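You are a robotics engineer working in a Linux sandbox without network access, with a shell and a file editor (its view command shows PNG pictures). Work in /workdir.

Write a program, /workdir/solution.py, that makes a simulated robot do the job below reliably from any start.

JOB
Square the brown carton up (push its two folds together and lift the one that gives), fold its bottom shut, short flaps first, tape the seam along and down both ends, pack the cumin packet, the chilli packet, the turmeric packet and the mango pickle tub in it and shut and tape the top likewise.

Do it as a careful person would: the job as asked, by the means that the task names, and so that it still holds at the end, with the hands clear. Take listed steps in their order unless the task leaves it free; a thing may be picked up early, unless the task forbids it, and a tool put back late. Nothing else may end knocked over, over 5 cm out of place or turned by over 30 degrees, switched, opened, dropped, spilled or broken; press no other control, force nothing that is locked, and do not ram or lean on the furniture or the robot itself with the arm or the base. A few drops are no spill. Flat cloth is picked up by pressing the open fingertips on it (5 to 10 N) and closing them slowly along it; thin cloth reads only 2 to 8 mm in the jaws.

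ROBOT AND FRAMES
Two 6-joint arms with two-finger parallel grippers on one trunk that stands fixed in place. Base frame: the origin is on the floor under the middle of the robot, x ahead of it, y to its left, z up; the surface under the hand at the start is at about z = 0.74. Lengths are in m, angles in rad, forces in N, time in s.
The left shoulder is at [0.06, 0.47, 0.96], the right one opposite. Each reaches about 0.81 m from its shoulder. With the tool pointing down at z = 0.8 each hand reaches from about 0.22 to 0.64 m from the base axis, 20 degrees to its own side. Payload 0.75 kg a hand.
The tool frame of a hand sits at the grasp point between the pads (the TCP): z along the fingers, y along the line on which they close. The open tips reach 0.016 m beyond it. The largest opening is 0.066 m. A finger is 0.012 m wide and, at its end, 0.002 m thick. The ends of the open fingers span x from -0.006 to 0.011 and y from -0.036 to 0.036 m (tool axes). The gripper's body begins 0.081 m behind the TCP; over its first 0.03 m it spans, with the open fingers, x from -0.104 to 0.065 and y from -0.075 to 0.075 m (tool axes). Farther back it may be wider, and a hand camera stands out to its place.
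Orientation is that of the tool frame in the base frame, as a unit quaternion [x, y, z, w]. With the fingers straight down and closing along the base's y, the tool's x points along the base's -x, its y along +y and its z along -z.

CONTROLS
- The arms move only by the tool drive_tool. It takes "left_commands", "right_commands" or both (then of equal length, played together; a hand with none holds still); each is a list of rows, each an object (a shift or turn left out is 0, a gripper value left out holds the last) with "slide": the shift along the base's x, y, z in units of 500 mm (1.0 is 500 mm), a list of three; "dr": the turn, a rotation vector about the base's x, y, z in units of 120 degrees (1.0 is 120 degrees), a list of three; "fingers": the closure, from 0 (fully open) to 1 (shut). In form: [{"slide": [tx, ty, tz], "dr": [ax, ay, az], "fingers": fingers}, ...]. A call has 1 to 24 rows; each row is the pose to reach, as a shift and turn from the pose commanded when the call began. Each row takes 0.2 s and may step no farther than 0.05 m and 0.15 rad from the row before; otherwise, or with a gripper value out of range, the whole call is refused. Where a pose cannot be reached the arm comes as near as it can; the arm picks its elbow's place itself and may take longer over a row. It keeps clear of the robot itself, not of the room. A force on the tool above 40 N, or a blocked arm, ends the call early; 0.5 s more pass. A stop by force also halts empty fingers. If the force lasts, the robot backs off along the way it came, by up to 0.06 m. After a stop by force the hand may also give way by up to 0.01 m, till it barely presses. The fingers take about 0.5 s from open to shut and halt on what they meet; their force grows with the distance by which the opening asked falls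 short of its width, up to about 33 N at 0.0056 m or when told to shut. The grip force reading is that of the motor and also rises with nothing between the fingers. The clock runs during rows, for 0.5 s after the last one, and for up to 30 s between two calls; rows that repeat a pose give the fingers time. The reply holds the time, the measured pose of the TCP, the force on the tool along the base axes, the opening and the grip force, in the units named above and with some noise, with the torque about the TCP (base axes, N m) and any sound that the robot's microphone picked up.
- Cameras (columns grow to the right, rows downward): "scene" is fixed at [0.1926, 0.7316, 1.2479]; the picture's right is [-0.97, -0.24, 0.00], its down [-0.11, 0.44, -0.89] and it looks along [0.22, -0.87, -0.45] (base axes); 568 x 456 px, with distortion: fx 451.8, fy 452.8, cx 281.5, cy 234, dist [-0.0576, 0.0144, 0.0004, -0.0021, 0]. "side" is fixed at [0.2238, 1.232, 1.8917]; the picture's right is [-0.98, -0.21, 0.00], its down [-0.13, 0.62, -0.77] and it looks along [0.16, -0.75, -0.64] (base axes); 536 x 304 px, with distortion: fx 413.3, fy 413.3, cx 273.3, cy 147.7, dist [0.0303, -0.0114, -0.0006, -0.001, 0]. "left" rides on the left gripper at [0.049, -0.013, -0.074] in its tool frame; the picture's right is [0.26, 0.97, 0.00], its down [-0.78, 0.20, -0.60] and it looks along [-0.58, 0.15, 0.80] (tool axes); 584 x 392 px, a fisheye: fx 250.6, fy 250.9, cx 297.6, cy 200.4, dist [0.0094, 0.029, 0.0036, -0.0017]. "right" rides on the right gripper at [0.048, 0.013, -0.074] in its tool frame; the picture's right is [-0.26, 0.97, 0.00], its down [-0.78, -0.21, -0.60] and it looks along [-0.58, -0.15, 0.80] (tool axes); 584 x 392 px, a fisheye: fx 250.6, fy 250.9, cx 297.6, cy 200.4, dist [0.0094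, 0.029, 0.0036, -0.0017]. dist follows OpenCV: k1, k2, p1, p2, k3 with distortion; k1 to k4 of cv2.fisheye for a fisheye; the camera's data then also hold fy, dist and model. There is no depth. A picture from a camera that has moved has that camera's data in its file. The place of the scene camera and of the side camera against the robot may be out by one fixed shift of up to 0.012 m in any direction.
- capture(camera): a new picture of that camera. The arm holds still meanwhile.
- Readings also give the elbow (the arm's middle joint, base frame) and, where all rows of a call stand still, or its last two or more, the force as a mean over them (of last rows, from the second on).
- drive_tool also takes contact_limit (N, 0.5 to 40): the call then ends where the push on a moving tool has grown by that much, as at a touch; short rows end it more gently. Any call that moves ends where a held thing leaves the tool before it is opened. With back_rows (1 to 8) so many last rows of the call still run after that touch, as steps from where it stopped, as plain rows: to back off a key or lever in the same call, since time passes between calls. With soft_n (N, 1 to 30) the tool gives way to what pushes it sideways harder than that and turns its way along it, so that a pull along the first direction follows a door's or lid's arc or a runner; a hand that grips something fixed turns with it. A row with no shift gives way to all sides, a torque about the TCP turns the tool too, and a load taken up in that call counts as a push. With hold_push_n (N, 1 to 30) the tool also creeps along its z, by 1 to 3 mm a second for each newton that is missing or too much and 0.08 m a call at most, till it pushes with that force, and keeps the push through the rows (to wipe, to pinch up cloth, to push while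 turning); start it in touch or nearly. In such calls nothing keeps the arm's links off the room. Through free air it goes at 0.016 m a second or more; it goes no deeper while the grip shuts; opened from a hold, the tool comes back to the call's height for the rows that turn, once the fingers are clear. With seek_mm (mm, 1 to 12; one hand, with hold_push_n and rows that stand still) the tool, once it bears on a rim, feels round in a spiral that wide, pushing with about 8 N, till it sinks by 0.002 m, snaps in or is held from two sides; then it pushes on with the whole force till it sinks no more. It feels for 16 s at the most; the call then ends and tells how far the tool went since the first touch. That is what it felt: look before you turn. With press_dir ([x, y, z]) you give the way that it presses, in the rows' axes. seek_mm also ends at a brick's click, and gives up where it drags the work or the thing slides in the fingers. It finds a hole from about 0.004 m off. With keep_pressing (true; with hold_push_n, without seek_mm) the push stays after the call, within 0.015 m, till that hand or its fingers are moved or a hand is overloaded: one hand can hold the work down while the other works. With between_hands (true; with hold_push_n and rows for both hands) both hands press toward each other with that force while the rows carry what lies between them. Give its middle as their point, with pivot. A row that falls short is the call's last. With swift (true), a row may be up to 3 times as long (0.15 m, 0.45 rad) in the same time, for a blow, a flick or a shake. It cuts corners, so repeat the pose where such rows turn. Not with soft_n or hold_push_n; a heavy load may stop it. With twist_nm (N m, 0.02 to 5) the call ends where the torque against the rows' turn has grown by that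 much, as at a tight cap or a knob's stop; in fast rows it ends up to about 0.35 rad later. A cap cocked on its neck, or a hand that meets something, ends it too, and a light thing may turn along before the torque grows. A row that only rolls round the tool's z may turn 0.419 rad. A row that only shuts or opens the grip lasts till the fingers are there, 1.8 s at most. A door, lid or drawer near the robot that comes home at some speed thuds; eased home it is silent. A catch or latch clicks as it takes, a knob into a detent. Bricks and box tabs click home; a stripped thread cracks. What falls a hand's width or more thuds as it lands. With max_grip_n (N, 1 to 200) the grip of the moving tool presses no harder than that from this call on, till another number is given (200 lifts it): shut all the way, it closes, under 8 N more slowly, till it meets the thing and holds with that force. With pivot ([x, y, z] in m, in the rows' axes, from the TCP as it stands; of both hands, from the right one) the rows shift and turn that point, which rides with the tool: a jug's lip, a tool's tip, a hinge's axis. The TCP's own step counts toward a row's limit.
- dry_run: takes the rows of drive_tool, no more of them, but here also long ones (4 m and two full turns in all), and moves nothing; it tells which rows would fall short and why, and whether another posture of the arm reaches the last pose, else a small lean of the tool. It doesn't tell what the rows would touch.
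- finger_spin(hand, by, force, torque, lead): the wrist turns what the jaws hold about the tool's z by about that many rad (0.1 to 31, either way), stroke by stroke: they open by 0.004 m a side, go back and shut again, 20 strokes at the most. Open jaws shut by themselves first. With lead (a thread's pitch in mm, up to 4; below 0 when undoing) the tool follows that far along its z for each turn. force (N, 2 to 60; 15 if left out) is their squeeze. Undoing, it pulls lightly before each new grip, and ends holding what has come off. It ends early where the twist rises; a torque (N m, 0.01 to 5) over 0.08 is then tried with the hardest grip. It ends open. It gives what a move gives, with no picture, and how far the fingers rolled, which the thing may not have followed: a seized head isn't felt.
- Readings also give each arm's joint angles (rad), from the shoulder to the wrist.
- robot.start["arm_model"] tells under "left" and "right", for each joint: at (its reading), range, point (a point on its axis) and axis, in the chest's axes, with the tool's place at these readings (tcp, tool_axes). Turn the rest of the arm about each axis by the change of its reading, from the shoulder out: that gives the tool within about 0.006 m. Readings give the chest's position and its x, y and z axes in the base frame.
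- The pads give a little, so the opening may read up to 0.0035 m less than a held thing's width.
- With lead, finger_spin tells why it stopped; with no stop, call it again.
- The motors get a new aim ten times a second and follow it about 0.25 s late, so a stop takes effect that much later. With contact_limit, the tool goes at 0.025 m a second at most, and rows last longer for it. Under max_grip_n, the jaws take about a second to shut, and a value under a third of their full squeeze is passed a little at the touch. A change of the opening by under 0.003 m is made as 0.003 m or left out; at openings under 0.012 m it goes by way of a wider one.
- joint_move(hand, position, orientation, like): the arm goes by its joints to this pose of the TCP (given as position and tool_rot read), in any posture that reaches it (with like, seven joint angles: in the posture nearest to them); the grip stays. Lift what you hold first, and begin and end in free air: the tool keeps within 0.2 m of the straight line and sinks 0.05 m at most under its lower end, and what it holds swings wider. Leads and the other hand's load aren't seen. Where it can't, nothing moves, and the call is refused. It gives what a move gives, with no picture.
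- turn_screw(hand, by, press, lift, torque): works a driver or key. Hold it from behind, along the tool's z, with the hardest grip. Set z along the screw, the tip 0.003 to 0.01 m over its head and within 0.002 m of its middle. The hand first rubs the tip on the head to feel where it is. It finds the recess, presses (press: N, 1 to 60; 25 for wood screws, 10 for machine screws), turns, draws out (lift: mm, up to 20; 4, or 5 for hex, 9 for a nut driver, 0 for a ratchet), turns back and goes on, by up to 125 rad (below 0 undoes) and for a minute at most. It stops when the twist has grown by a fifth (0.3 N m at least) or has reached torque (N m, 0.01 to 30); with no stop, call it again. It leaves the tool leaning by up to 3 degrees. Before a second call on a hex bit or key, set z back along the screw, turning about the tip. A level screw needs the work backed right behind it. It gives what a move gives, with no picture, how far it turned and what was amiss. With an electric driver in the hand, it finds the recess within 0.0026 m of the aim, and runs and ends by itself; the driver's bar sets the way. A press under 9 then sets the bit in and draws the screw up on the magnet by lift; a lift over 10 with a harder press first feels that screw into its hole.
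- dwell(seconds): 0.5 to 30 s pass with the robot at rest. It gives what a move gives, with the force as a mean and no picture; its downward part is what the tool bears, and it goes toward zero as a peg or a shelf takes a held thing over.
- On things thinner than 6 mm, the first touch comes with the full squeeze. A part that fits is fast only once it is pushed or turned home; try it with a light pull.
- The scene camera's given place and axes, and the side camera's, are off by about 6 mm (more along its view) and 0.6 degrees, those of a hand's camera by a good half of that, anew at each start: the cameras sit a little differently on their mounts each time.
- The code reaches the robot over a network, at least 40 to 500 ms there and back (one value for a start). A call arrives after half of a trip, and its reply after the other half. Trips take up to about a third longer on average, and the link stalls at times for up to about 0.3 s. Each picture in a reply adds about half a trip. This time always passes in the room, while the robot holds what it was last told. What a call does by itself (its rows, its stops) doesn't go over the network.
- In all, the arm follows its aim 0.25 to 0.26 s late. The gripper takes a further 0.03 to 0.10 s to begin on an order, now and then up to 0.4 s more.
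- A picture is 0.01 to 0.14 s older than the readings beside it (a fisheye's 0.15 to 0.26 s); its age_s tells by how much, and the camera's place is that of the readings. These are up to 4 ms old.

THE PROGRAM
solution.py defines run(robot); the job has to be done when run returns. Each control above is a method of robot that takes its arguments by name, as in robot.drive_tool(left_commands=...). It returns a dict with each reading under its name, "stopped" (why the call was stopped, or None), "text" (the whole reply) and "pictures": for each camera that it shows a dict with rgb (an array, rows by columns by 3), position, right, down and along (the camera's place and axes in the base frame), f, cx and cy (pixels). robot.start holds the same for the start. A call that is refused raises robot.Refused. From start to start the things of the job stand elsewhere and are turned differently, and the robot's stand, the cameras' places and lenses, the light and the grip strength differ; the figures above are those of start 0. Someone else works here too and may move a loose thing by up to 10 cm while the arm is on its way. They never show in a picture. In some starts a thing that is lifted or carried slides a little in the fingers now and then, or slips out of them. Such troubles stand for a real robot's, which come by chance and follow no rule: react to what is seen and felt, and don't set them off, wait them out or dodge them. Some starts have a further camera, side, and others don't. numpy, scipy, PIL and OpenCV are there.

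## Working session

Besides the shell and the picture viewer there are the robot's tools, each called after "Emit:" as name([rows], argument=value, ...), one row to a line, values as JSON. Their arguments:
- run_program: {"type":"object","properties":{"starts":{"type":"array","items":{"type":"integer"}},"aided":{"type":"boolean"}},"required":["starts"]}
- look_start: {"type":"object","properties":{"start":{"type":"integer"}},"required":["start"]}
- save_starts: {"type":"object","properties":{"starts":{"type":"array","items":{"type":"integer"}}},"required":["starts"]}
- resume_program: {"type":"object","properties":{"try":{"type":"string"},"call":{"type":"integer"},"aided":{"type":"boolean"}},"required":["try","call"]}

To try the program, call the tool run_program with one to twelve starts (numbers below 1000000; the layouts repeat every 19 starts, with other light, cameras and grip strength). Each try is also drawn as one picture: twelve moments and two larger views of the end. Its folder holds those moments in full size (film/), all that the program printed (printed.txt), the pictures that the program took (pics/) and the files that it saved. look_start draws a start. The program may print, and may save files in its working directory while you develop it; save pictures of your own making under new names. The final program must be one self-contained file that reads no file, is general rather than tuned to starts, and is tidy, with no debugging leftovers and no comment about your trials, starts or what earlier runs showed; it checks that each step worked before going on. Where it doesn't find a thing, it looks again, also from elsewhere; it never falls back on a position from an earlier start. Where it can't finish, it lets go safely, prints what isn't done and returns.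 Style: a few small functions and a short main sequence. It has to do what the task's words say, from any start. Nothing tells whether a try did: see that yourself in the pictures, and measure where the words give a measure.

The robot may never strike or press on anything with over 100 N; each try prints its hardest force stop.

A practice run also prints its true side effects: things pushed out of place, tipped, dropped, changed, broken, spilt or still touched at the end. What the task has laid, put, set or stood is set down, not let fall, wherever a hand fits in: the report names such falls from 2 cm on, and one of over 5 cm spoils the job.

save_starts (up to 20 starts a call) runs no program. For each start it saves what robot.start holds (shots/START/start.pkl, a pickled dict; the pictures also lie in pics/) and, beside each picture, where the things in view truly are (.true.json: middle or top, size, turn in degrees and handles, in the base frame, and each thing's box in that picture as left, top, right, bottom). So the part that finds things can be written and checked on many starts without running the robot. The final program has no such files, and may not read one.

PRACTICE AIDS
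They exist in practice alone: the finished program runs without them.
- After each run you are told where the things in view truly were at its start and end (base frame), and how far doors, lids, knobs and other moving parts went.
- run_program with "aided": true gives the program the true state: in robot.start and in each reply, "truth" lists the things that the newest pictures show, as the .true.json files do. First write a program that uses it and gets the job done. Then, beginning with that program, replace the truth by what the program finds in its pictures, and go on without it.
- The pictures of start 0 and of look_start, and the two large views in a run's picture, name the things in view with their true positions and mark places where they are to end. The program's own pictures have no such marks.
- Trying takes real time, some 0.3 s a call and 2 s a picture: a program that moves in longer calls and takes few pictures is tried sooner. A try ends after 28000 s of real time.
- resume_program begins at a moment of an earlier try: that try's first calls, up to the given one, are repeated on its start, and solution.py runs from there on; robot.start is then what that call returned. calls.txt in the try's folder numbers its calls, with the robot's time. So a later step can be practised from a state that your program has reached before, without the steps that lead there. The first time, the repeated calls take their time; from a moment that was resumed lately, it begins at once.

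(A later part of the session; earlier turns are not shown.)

View /workdir/tmp/a.png

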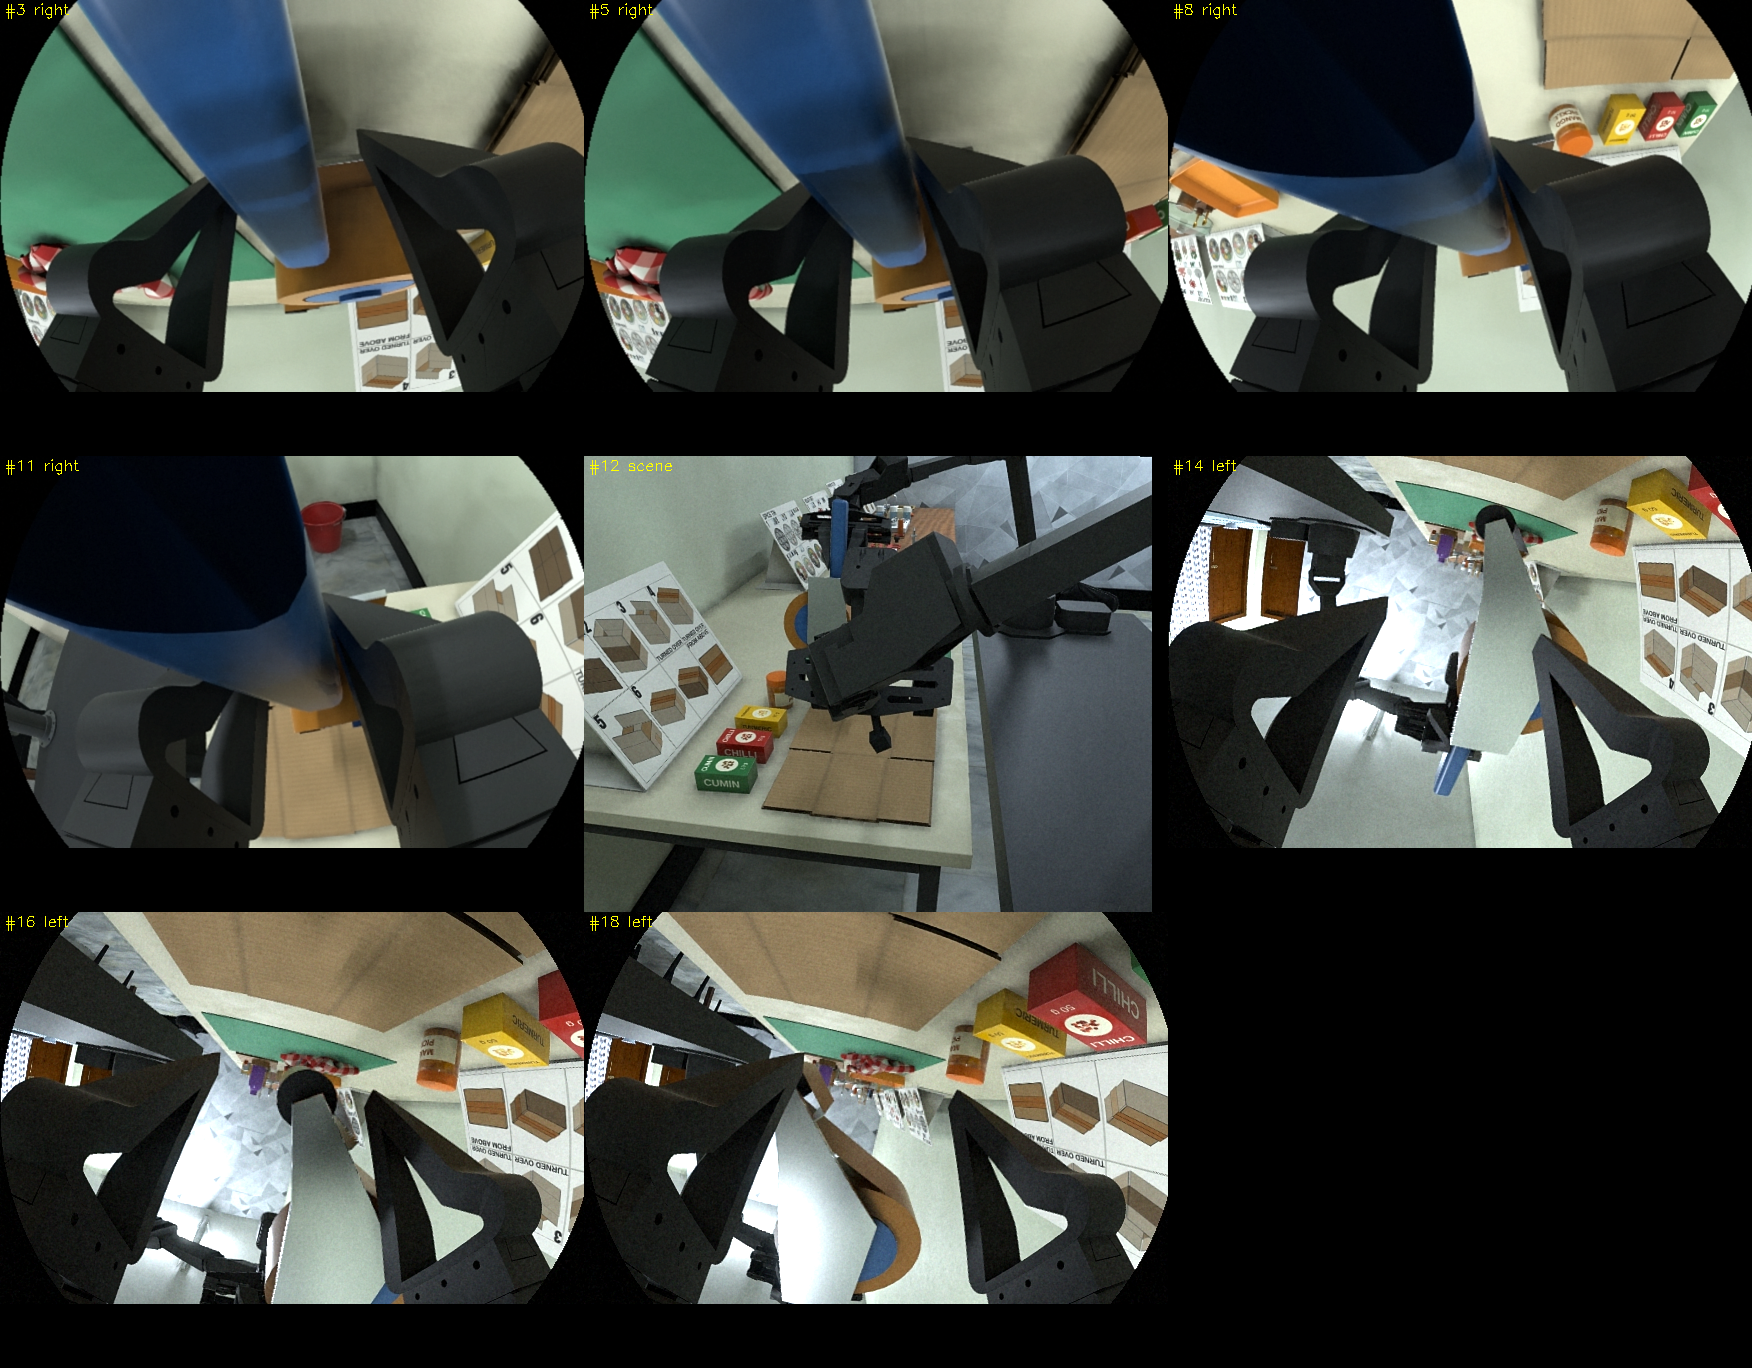

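```bash
cd /workdir && ls && ls dev src runs && cat src/10_motion.py && cat src/20_camera.py
```

```text
__pycache__
dev
mk.sh
pics
runs
shots
solution.py
src
start0
tmp
v.sh
dev:
base0.py
cam.py
dbg.py
e1.py
e2.py
e3.py
e4.py
e5.py
e6.py
fit_sag.py
h.py
kin.py
mont.py
off.py
rig.py

runs:
002_start1
003_start1
004_start1
005_start1
005_start2
005_start9
006_start1
007_start1
008_start1

src:
10_motion.py
20_camera.py
import cv2
import numpy as np
from scipy.optimize import least_squares
from scipy.spatial.transform import Rotation

HANDS = ('left', 'right')
TABLE = 0.74
X, Y, Z = np.eye(3)


class Failed(Exception):
    """A step that could not be done."""


# ---------------------------------------------------------------- geometry

def unit(v):
    v = np.asarray(v, float)
    return v / np.linalg.norm(v)


def turn(axis, degrees):
    return Rotation.from_rotvec(np.radians(degrees) * np.asarray(axis, float)).as_matrix()


def rotmat(v):
    return Rotation.from_rotvec(v).as_matrix()


def rotvec(R):
    return Rotation.from_matrix(R).as_rotvec()


def frame(z, y):
    """Tool axes with the fingers along z, closing along y."""
    z = unit(z)
    y = unit(y - z * np.dot(y, z))
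    return np.column_stack([np.cross(y, z), y, z])


def wrap(angle):
    return (angle + np.pi) % (2 * np.pi) - np.pi


# ---------------------------------------------------------------- arm model

SIDE = {'left': -1.0, 'right': 1.0}
UPPER, UPPER_BEND, FOREARM, HAND = 0.30585, 0.19595, 0.3, 0.1997
JOINT_LOW = np.array([-3.05, -1.81, 0.22, -3.05, -1.83, -3.05])
JOINT_HIGH = np.array([3.05, 1.22, 3.10, 3.05, 2.19, 3.05])
JOINT_PLAY = np.array([0.0044, 0.012, 0.009, 0.003, 0.003, 0.005])
JOINT_SAG = np.array([0.0, 0.044, 0.023, 0.066, 0.054, 0.017])


def shoulder(hand):
    return np.array([0.06, -0.47 * SIDE[hand], 0.96])


def about_z(a):
    c, s = np.cos(a), np.sin(a)
    return np.array([[c, -s, 0], [s, c, 0], [0, 0, 1.0]])


def about_y(a):
    c, s = np.cos(a), np.sin(a)
    return np.array([[c, 0, s], [0, 1.0, 0], [-s, 0, c]])


def chain(hand, q):
    """Tool pose, and the axis and a point of each joint."""
    s, base = SIDE[hand], shoulder(hand)
    waist = about_z(s * q[0])
    elbow = base + UPPER * (waist @ about_y(q[1] + UPPER_BEND))[:, 2]
    forearm = waist @ about_y(q[1] + q[2])
    wrist = elbow + FOREARM * forearm[:, 2]
    rolled = forearm @ about_z(s * q[3])
    R = rolled @ about_y(q[4]) @ about_z(s * q[5])
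    axes = np.array([s * Z, waist[:, 1], waist[:, 1], s * forearm[:, 2], rolled[:, 1], s * R[:, 2]])
    return wrist + HAND * R[:, 2], R, axes, np.array([base, base, elbow, wrist, wrist, wrist])


def joints_for(hand, p, R, like=None):
    """Joint angles for a tool pose (nearest to like), or None if it is too far."""
    s, w = SIDE[hand], p - HAND * R[:, 2] - shoulder(hand)
    heading, out = np.arctan2(w[1], w[0]), np.hypot(w[0], w[1])
    cosine = (w @ w - UPPER ** 2 - FOREARM ** 2) / (2 * UPPER * FOREARM)
    if abs(cosine) > 1:
        return None
    bend = np.arccos(cosine)
    lean = np.arctan2(out, w[2]) - np.arctan2(FOREARM * np.sin(bend), UPPER + FOREARM * cosine)
    M = (about_z(heading) @ about_y(lean + bend)).T @ R
    roll, spin = np.arctan2(M[1, 2], M[0, 2]), np.arctan2(M[2, 1], -M[2, 0])
    pitch = np.arccos(np.clip(M[2, 2], -1, 1))
    arm = [s * heading, lean - UPPER_BEND, bend + UPPER_BEND]
    options = [np.array(arm + [s * roll, pitch, s * spin]),
               np.array(arm + [s * wrap(roll + np.pi), -pitch, s * wrap(spin + np.pi)])]
    like = np.array(arm + [0, 0.3, 0]) if like is None else like
    return min(options, key=lambda q: np.abs(q - like).sum())


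def joint_margin(q):
    return -1.0 if q is None else np.minimum(q - JOINT_LOW, JOINT_HIGH - q).min()


def sag(hand, q):
    """How far the joints give under the hand's weight."""
    _, R, axes, points = chain(hand, q)
    weight_at = points[3] + 0.1 * R[:, 2] - 0.012 * R[:, 0]
    return JOINT_SAG * np.einsum('ij,ij->i', np.cross(weight_at - points, -Z), axes)


class Arm:
    """Turns wanted tool poses into commands that allow for the joints' play and sag."""

    def __init__(self, hand, reply):
        self.hand = hand
        self.read(reply)
        self.play = np.zeros(6)
        self.shift, self.twist = np.zeros(3), np.eye(3)
        self.rest()
        self.sent = chain(hand, self.q - sag(hand, self.q))[:2]

    def read(self, reply):
        get = lambda key: np.array(reply[f'{self.hand}_{key}'], float)
        self.p, self.R = get('position'), Rotation.from_quat(get('tool_rot')).as_matrix()
        self.joints = np.delete(get('joint angles'), 2)
        self.force, self.opening = get('force'), float(get('opening'))

    def rest(self):
        """Takes the pose that is read as the wanted one."""
        self.aim, self.q = (self.p, self.R), self.joints

    def command(self, p, R):
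        self.aim = (p, R)
        p, R = p + self.shift, self.twist @ R
        q = joints_for(self.hand, p, R, self.q)
        if q is None:
            raise Failed(f'the {self.hand} hand cannot reach {np.round(p, 3)}')
        self.play = np.clip(self.play + 5 * (q - self.q), -JOINT_PLAY, JOINT_PLAY)
        self.q = q
        return chain(self.hand, q + self.play - sag(self.hand, q))[:2]

    def learn(self):
        """Takes what a move through free air fell short into the next commands."""
        self.shift = np.clip(self.shift + self.aim[0] - self.p, -0.03, 0.03)
        self.twist = rotmat(np.clip(rotvec(self.aim[1] @ self.R.T @ self.twist), -0.12, 0.12))
        q = joints_for(self.hand, self.aim[0] + self.shift, self.twist @ self.aim[1], self.q)
        self.q = self.q if q is None else q

    def error(self):
        return np.linalg.norm(self.aim[0] - self.p)


class Rig:
    """Both arms and the cameras."""

    def __init__(self, robot):
        self.robot, self.reply = robot, robot.start
        self.arm = {hand: Arm(hand, robot.start) for hand in HANDS}

    def take(self, reply):
        self.reply = reply
        for arm in self.arm.values():
            arm.read(reply)

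    def send(self, poses, fingers, options):
        rows = {}
        for hand, path in poses.items():
            p0, R0 = self.arm[hand].sent
            grip = {'fingers': float(fingers[hand])} if hand in fingers else {}
            rows[f'{hand}_commands'] = [dict(slide=((p - p0) / 0.5).tolist(),
                                             dr=(rotvec(R @ R0.T) / np.radians(120)).tolist(), **grip)
                                        for p, R in path]
        self.take(self.robot.drive_tool(**rows, **options))
        for hand, path in poses.items():
            self.arm[hand].sent = path[-1]

    def follow(self, paths, fingers={}, free=True, **options):
        """Plays equally long lists of close poses; returns why it was stopped, or None."""
        poses = {hand: [self.arm[hand].command(*pose) for pose in path] for hand, path in paths.items()}
        poses = subdivide(poses, {hand: self.arm[hand].sent for hand in poses})
        for k in range(0, len(next(iter(poses.values()))), 24):
            self.send({hand: path[k:k + 24] for hand, path in poses.items()}, fingers, options)
            if self.reply['stopped']:
                for hand in poses:
                    arm = self.arm[hand]
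                    arm.rest()
                    arm.sent = arm.aim
                return self.reply['stopped']
        for hand in paths if free is True else free or ():
            self.arm[hand].learn()

    def move(self, left=None, right=None, fingers={}, step=0.035, spin=0.11, **options):
        """Straight moves through poses (position, axes); None keeps the last; two hands go in step."""
        ways = {hand: way for hand, way in zip(HANDS, (left, right)) if way}
        last = {hand: self.arm[hand].aim for hand in ways}
        paths = {hand: [] for hand in ways}
        for k in range(max(map(len, ways.values()))):
            goal = {hand: [old if new is None else np.asarray(new, float)
                           for old, new in zip(last[hand], way[min(k, len(way) - 1)])] for hand, way in ways.items()}
            count = max(steps_between(last[hand], goal[hand], step, spin) for hand in ways)
            for hand in ways:
                paths[hand] += between(last[hand], goal[hand], count)
            last = goal
        return self.follow(paths, fingers, **options)

    def go(self, hand, *way, fingers=None, **options):
        return self.move(**{hand: way or [(None, None)]}, fingers={} if fingers is None else {hand: fingers}, **options)

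    def look(self, camera):
        return Camera(self.robot.capture(camera=camera)['pictures'][camera])


def steps_between(a, b, step, spin):
    far = max(np.linalg.norm(b[0] - a[0]) / step, np.linalg.norm(rotvec(b[1] @ a[1].T)) / spin)
    return max(1, int(np.ceil(far - 1e-6)))


def between(a, b, count):
    v = rotvec(b[1] @ a[1].T)
    return [(a[0] + (b[0] - a[0]) * t, rotmat(v * t) @ a[1]) for t in np.arange(1, count + 1) / count]


def subdivide(paths, last):
    """Splits the rows that are longer than the controller takes."""
    out = {hand: [] for hand in paths}
    for k in range(len(next(iter(paths.values())))):
        count = max(steps_between(last[hand], path[k], 0.049, 0.147) for hand, path in paths.items())
        for hand, path in paths.items():
            out[hand] += between(last[hand], path[k], count)
        last = {hand: path[k] for hand, path in paths.items()}
    return out



class Camera:
    def __init__(s, pic, p=None, R=None):
        s.pic = pic; s.rgb = pic['rgb']
        s.p = np.array(pic['position'], float) if p is None else p
        s.R = Rotation.from_matrix(np.column_stack([pic['right'], pic['down'], pic['along']])).as_matrix() if R is None else R
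        s.f = np.array([pic['f'], pic.get('fy', pic['f'])]); s.c = np.array([pic['cx'], pic['cy']])
        s.k = np.array(pic.get('dist', np.zeros(5)), float); s.fish = pic.get('model') == 'fisheye'
    def project(s, X):
        Y = (np.asarray(X, float) - s.p) @ s.R
        if s.fish:
            r = np.hypot(Y[..., 0], Y[..., 1]) + 1e-12; t = np.arctan2(r, Y[..., 2]); t2 = np.minimum(t * t, 3.0); k = s.k
            xy = Y[..., :2] * (t * (1 + t2 * (k[0] + t2 * (k[1] + t2 * (k[2] + t2 * k[3])))) / r)[..., None]
        else:
            z = np.maximum(Y[..., 2], 1e-3); x, y = Y[..., 0] / z, Y[..., 1] / z; r2 = np.minimum(x * x + y * y, 2.0); k = s.k
            g = 1 + r2 * (k[0] + r2 * (k[1] + r2 * k[4]))
            xy = np.stack([x * g + 2 * k[2] * x * y + k[3] * (r2 + 2 * x * x), y * g + k[2] * (r2 + 2 * y * y) + 2 * k[3] * x * y], -1)
        return xy * s.f + s.c
    def rays(s, uv):
        uv = np.asarray(uv, float); sh = uv.shape[:-1]; uv = uv.reshape(-1, 2)
        m = (uv - s.c) / s.f
        if s.fish:
            d = np.hypot(*m.T) + 1e-12; t = d.copy(); k = s.k
            for _ in range(8):
                t2 = t * t; t = d / (1 + t2 * (k[0] + t2 * (k[1] + t2 * (k[2] + t2 * k[3]))))
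            Y = np.column_stack([m * (np.sin(t) / d)[:, None], np.cos(t)])
        else:
            m = cv2.undistortPoints(m[:, None], np.eye(3), s.k)[:, 0]
            Y = np.column_stack([m, np.ones(len(m))]); Y /= np.linalg.norm(Y, axis=1)[:, None]
        return (Y @ s.R.T).reshape(*sh, 3)
    def on_plane(s, uv, z):
        d = s.rays(uv)
        return s.p + d * ((z - s.p[2]) / d[..., 2])[..., None]
```

```bash
cd /workdir && cat dev/dbg.py dev/h.py dev/e4.py dev/e6.py dev/off.py mk.sh v.sh
```

```text
# ---- development logging (never part of the final program)
import pickle, traceback
def say(*a):
    with open('say.txt', 'a') as f: print(*a, file=f)
def r3(x, n=3): return np.round(np.asarray(x, float), n).tolist()
LOG = []; TRUTH = {}; NCALL = [0]
def _note(o):
    for t in o.get('truth') or []: TRUTH[t['name'].replace('brown carton ', '')] = dict(t, n=NCALL[0])
def _extra(o):
    return ' | '.join(l for l in o['text'].split('\n') if not l.startswith(('left_', 'right_', 'chest', 'time_s', 'left joints', 'right joints', 'stops so far', 'truth')))[:230]
def tline():
    c = TRUTH.get('brown carton')
    if not c: return ''
    return f"C {c['centre']} {c['yaw']:.0f} {c.get('tilt')} " + ' '.join(f"{''.join(w[0] for w in k.split())}={v['now']:.0f}" for k, v in sorted(TRUTH.items()) if 'now' in v and v['n'] == NCALL[0] and (abs(v['now']) > 1.5) and k not in ('back wall', 'right wall'))
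class Spy:
    def __init__(s, robot): s.r = robot; s.start = robot.start; s.Refused = robot.Refused; _note(robot.start)
    def __getattr__(s, name):
        def call(**kw):
            o = getattr(s.r, name)(**kw); NCALL[0] += 1; _note(o)
            LOG.append(dict(n=NCALL[0], name=name, kw=kw, o={k: v for k, v in o.items() if k != 'pictures'}, pic=(o.get('pictures') or {}).get(kw.get('camera')), cam=kw.get('camera')))
            return o
        return call
_follow = Rig.follow
def _logged(s, paths, fingers={}, free=True, **options):
    aims = {h: v[-1] for h, v in paths.items()}
    out = _follow(s, paths, fingers, free, **options)
    line = f"#{NCALL[0]} {s.reply['time_s']:.0f}s"
    for h, (p, R) in aims.items():
        a = s.arm[h]
        line += f" {h[0].upper()} {r3(p)} e{r3((a.p - p) * 1000, 0)} {np.degrees(np.linalg.norm(rotvec(a.R @ R.T))):.0f}d F{r3(a.force, 0)} o{a.opening*1000:.0f}".replace('.0,', ',').replace('.0]', ']').replace(', ', ',')
    _state(s); LOG[-1]['TRUTH'] = dict(TRUTH)
    say(line, tline(), _extra(s.reply))
    return out
Rig.follow = _logged
def _state(rig):
    LOG[-1]['state'] = {h: dict(a.__dict__) for h, a in rig.arm.items()}
    LOG[-1]['memo'] = pickle.dumps(MEMO)
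MEMO = {}
def run(robot):
    if 'RESUME' in globals(): NCALL[0] = RESUME[0]
    rig = Rig(Spy(robot))
    if 'RESUME' in globals():
        import base64
        st, memo, truth = pickle.loads(base64.b64decode(RESUME[1]))
        MEMO.update(pickle.loads(memo))
        for k, v in truth.items(): TRUTH.setdefault(k, v)
        for h, d in st.items(): rig.arm[h].__dict__.update(d)
        rig.take(robot.start)
    try: trial(rig)
    except Exception: say(traceback.format_exc()); print(traceback.format_exc()[-300:])
    pickle.dump(LOG, open('log.pkl', 'wb'))
def lean(hand, t, a=X):
    s = SIDE[hand]; u = np.cross(Z, a)
    return frame(s * u * np.sin(np.radians(t)) - Z * np.cos(np.radians(t)), -s * a)
def tipat(p, R, off=np.array([0.0025, 0, 0.016])):
    return (np.asarray(p) - R @ off, R)
def lean(hand, t, a=X):
    s = SIDE[hand]; u = np.cross(Z, a)
    return frame(s * u * np.sin(np.radians(t)) - Z * np.cos(np.radians(t)), -s * a)
def tipat(p, R, off):
    return (np.asarray(p) - R @ off, R)
def trial(rig):
    c = np.array(TRUTH['brown carton']['centre']); c[2] = TABLE
    RL, RR = lean('left', 20), lean('right', 20)
    tip = np.array([0.008, 0, 0.016])
    pl, pr = c + [0, 0.05, 0.008], c + [0, -0.16, 0.012]
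    rig.move([tipat(pl + Z * 0.12, RL, tip), tipat(pl + Z * 0.02, RL, tip)], [tipat(pr + Z * 0.12, RR, tip), tipat(pr + Z * 0.02, RR, tip)], fingers={'left': 0.3, 'right': 0.3})
    for dz in (0.004, -0.008):
        rig.move([tipat(pl + Z * dz, RL, tip)], [tipat(pr + Z * dz, RR, tip)], free=dz > 0)
    d = np.array([-0.05, 0.015, 0])
    rig.move([tipat(pl + d + Z * dz, RL, tip)], [tipat(pr + d + Z * dz, RR, tip)], free=False, step=0.01)
    rig.look('scene')
    rig.move([tipat(pl + d + Z * 0.06, RL, tip)], [tipat(pr + d + Z * 0.08, RR, tip)])
    c = np.array(TRUTH['brown carton']['centre']); c[2] = TABLE
    RL, RR = lean('left', 45), lean('right', 28)
    pl, pr = c + [0, 0.105 + 0.018, 0.0], c + [0, -0.255 - 0.022, 0.0]
    rig.move([tipat(pl + Z * 0.07, RL, tip), tipat(pl + Z * 0.012, RL, tip)], [tipat(pr + Z * 0.09, RR, tip), tipat(pr + Z * 0.012, RR, tip)], fingers={'left': 0.2, 'right': 0.3})
    rig.move([tipat(pl, RL, tip)], [tipat(pr, RR, tip)], free=False)
    rig.look('left'); rig.look('right')
    pl = pl - Y * 0.012
    rig.move([tipat(pl, RL, tip)], [tipat(pr + Y * 0.015, RR, tip)], free=False, step=0.005)
    rig.move([tipat(pl, RL, tip)], [tipat(pr + Y * 0.028, RR, tip)], free=False, step=0.005)
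    rig.look('left'); rig.look('right')
    hinge = c + [0, -0.105, 0.0]
    arc = lambda a, r: hinge + r * np.array([0, -np.cos(np.radians(a)), np.sin(np.radians(a))])
    for a, r in ((6, 0.144), (14, 0.144), (30, 0.144), (55, 0.14), (75, 0.135), (90, 0.13), (100, 0.13)):
        rig.go('right', tipat(arc(a, r), RR, tip), free=False, step=0.01)
        if a in (14, 55, 90): rig.look('scene')
    rig.go('right', tipat(arc(60, 0.18), RR, tip), step=0.02)
    rig.robot.dwell(seconds=5); rig.go('right'); rig.look('scene')
def gunframe(gx, gz):
    gx = unit(gx); gz = unit(gz); return np.column_stack([gx, np.cross(gz, gx), gz])
PHI = 25
IN_GUN = frame([np.sin(np.radians(PHI)), 0, -np.cos(np.radians(PHI))], Y)
GRIP = np.array([-0.055, -0.017, -0.004]); ROLLER = np.array([0.141, -0.051, 0.0])
def at_roller(p, G):
    return (np.asarray(p) + G @ (GRIP - ROLLER), G @ IN_GUN)
def gunline():
    t = TRUTH['blue tape gun']; say('   gun', t['centre'], t['yaw'], t['tilt'], t['size'], t['handles'], [k for k in TRUTH if 'tape' in k])
def trial(rig):
    t = TRUTH['blue tape gun']; G = turn(Z, t['yaw']); g = np.array(t['centre'])
    p, R = g + G @ GRIP, G @ IN_GUN
    rig.move([([0.33, 0.25, 1.0], lean('left', 60))], [(p + Z * 0.15, R), (p + Z * 0.05, R)], fingers={'right': 0.25})
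    rig.go('right', (p, R), step=0.015); rig.look('right')
    rig.go('right', fingers=1, free=False); rig.look('right'); gunline()
    rig.go('right', (p + Z * 0.03, R), step=0.01); gunline()
    rig.go('right', (p + Z * 0.2, R)); rig.look('right'); gunline()
    V = gunframe(-Z, -Y)
    rig.go('right', at_roller([0.40, -0.05, 0.88], V)); rig.go('right'); gunline()
    rig.look('right'); rig.look('scene')
    rig.go('left', ([0.40, 0.08, 0.93], frame([0, -1, -0.3], X))); rig.look('left')
    rig.go('left', ([0.40, 0.02, 0.87], frame([0, -1, -0.65], X))); rig.look('left')
    rig.go('left', ([0.45, 0.06, 0.87], frame([0, -1, -0.65], X))); rig.look('left')
import sys, glob, json, pickle, os
from PIL import Image
for _f in sorted(glob.glob('/workdir/src/[0-8]*.py')): exec(compile(open(_f).read(),_f,'exec'))
Cam=Camera
np.set_printoptions(linewidth=200,suppress=True,precision=4)
def r3(x, n=3): return np.round(np.asarray(x, float), n).tolist()
def loadpic(path):
    d = json.load(open(path.replace('.png', '.json'))); d['rgb'] = np.array(Image.open(path).convert('RGB')); return d
def draw(cam, segs, scale=1.5, col=(255, 0, 255), img=None, gain=1.0):
    if img is None:
        img = cv2.resize(np.clip(cam.rgb * gain, 0, 255).astype(np.uint8), None, fx=scale, fy=scale, interpolation=cv2.INTER_CUBIC)
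    for a, b in segs:
        P = np.linspace(a, b, 16); uv = (cam.project(P) + 0.5) * scale - 0.5
        if np.abs(uv).max() < 1e4: cv2.polylines(img, [np.round(uv * 16).astype(np.int32)], False, col, 1, cv2.LINE_AA, 4)
    return img
def sheet(imgs, out, cols=3):
    H = max(i.shape[0] for i in imgs); W = max(i.shape[1] for i in imgs); rows = (len(imgs) + cols - 1) // cols
    m = np.zeros((H * rows, W * cols, 3), np.uint8)
    for k, i in enumerate(imgs): m[(k // cols) * H:(k // cols) * H + i.shape[0], (k % cols) * W:(k % cols) * W + i.shape[1]] = i
    Image.fromarray(m).save(out)
def loop(P): return [(P[i], P[(i + 1) % len(P)]) for i in range(len(P))]
def lastrun(): return sorted(glob.glob('/workdir/runs/*'))[-1]
def rectify(cam, o, ex, ey, xr, yr, res=0.0004, gain=1.0, grid=0.02):
    xs = np.arange(xr[0], xr[1], res); ys = np.arange(yr[0], yr[1], res)
    X = np.asarray(o) + xs[None, :, None] * np.asarray(ex) + ys[:, None, None] * np.asarray(ey)
    uv = cam.project(X).astype(np.float32)
    im = cv2.remap(np.clip(cam.rgb * gain, 0, 255).astype(np.uint8), uv[..., 0], uv[..., 1], cv2.INTER_CUBIC)
    if grid:
        ov = im.copy()
        for g in np.arange(np.ceil(xr[0] / grid), xr[1] / grid):
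            i = int(round((g * grid - xr[0]) / res)); cv2.line(ov, (i, 0), (i, len(ys)), (255, 0, 0), 1)
        for g in np.arange(np.ceil(yr[0] / grid), yr[1] / grid):
            i = int(round((g * grid - yr[0]) / res)); cv2.line(ov, (0, i), (len(xs), i), (255, 0, 0), 1)
        im = cv2.addWeighted(im, 0.7, ov, 0.3, 0)
        for g in np.arange(np.ceil(xr[0] / grid), xr[1] / grid):
            cv2.putText(im, f'{g*grid*1000:.0f}', (int((g * grid - xr[0]) / res) + 1, 10), 0, 0.35, (255, 255, 0), 1)
        for g in np.arange(np.ceil(yr[0] / grid), yr[1] / grid):
            cv2.putText(im, f'{g*grid*1000:.0f}', (1, int((g * grid - yr[0]) / res) - 1), 0, 0.35, (255, 255, 0), 1)
    return im
def plot(series, w=260, h=200, title='', rng=None):
    im = np.full((h, w, 3), 255, np.uint8); A = np.vstack([np.c_[x, y] for x, y in series])
    lo, hi = (A.min(0), A.max(0)) if rng is None else (np.array(rng[0]), np.array(rng[1]))
    T = lambda P: ((P - lo) / (hi - lo + 1e-9) * [w - 20, -(h - 30)] + [10, h - 10]).astype(np.int32)
    cv2.line(im, tuple(T(np.array([lo[0], 0]))), tuple(T(np.array([hi[0], 0]))), (200, 200, 200))
    for (x, y), c in zip(series, [(255, 0, 0), (0, 150, 0), (0, 0, 255), (200, 120, 0), (150, 0, 150), (0, 150, 150)] * 5):
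        P = T(np.c_[x, y]); cv2.polylines(im, [P], False, c, 1, cv2.LINE_AA)
        for p in P: cv2.circle(im, tuple(p), 1, c, -1)
    cv2.putText(im, f'{title} y {lo[1]:.3g}..{hi[1]:.3g}', (2, 12), 0, 0.4, (0, 0, 0), 1)
    return im

def log(run=None): return pickle.load(open((run or lastrun())+'/log.pkl','rb'))
def shots(run=None, out='/workdir/tmp/a.png', cols=3, scale=0.9, sel=None, cams=None, gain=1.4):
    P=[e for e in log(run) if e['cam'] and (cams is None or e['cam'] in cams)]
    if sel is not None: P=[P[i] for i in sel] if not isinstance(sel,slice) else P[sel]
    ims=[]
    for e in P:
        im=draw(Cam(e['pic']),[],scale,gain=gain); cv2.putText(im,f"#{e['n']} {e['cam']}",(4,14),0,0.5,(255,255,0),1); ims.append(im)
    sheet(ims,out,cols)
#!/bin/bash
# mk.sh [-r RUN CALL] files...
cd /workdir; RES=""
if [ "$1" = "-r" ]; then RES=$(python3 - "$2" "$3" <<'PY'
import sys,pickle,base64,glob
n=int(sys.argv[2]); L=pickle.load(open(f'runs/{sys.argv[1]}/log.pkl','rb'))
e=[e for e in L if e['n']<=n and 'state' in e][-1]
print(f"RESUME = ({n}, {base64.b64encode(pickle.dumps((e['state'],e['memo'],e['TRUTH'])))!r})")
PY
); shift 3; fi
{ cat src/[0-8]*.py dev/dbg.py dev/h.py "$@"; echo "$RES"; } > solution.py; python3 -m py_compile solution.py; date
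#!/bin/bash
cd /workdir; date; R=$(ls -d runs/* | tail -1); echo $R; tail -n ${2:-60} $R/say.txt; python3 -c "exec(open('dev/off.py').read()); shots($1)"
```

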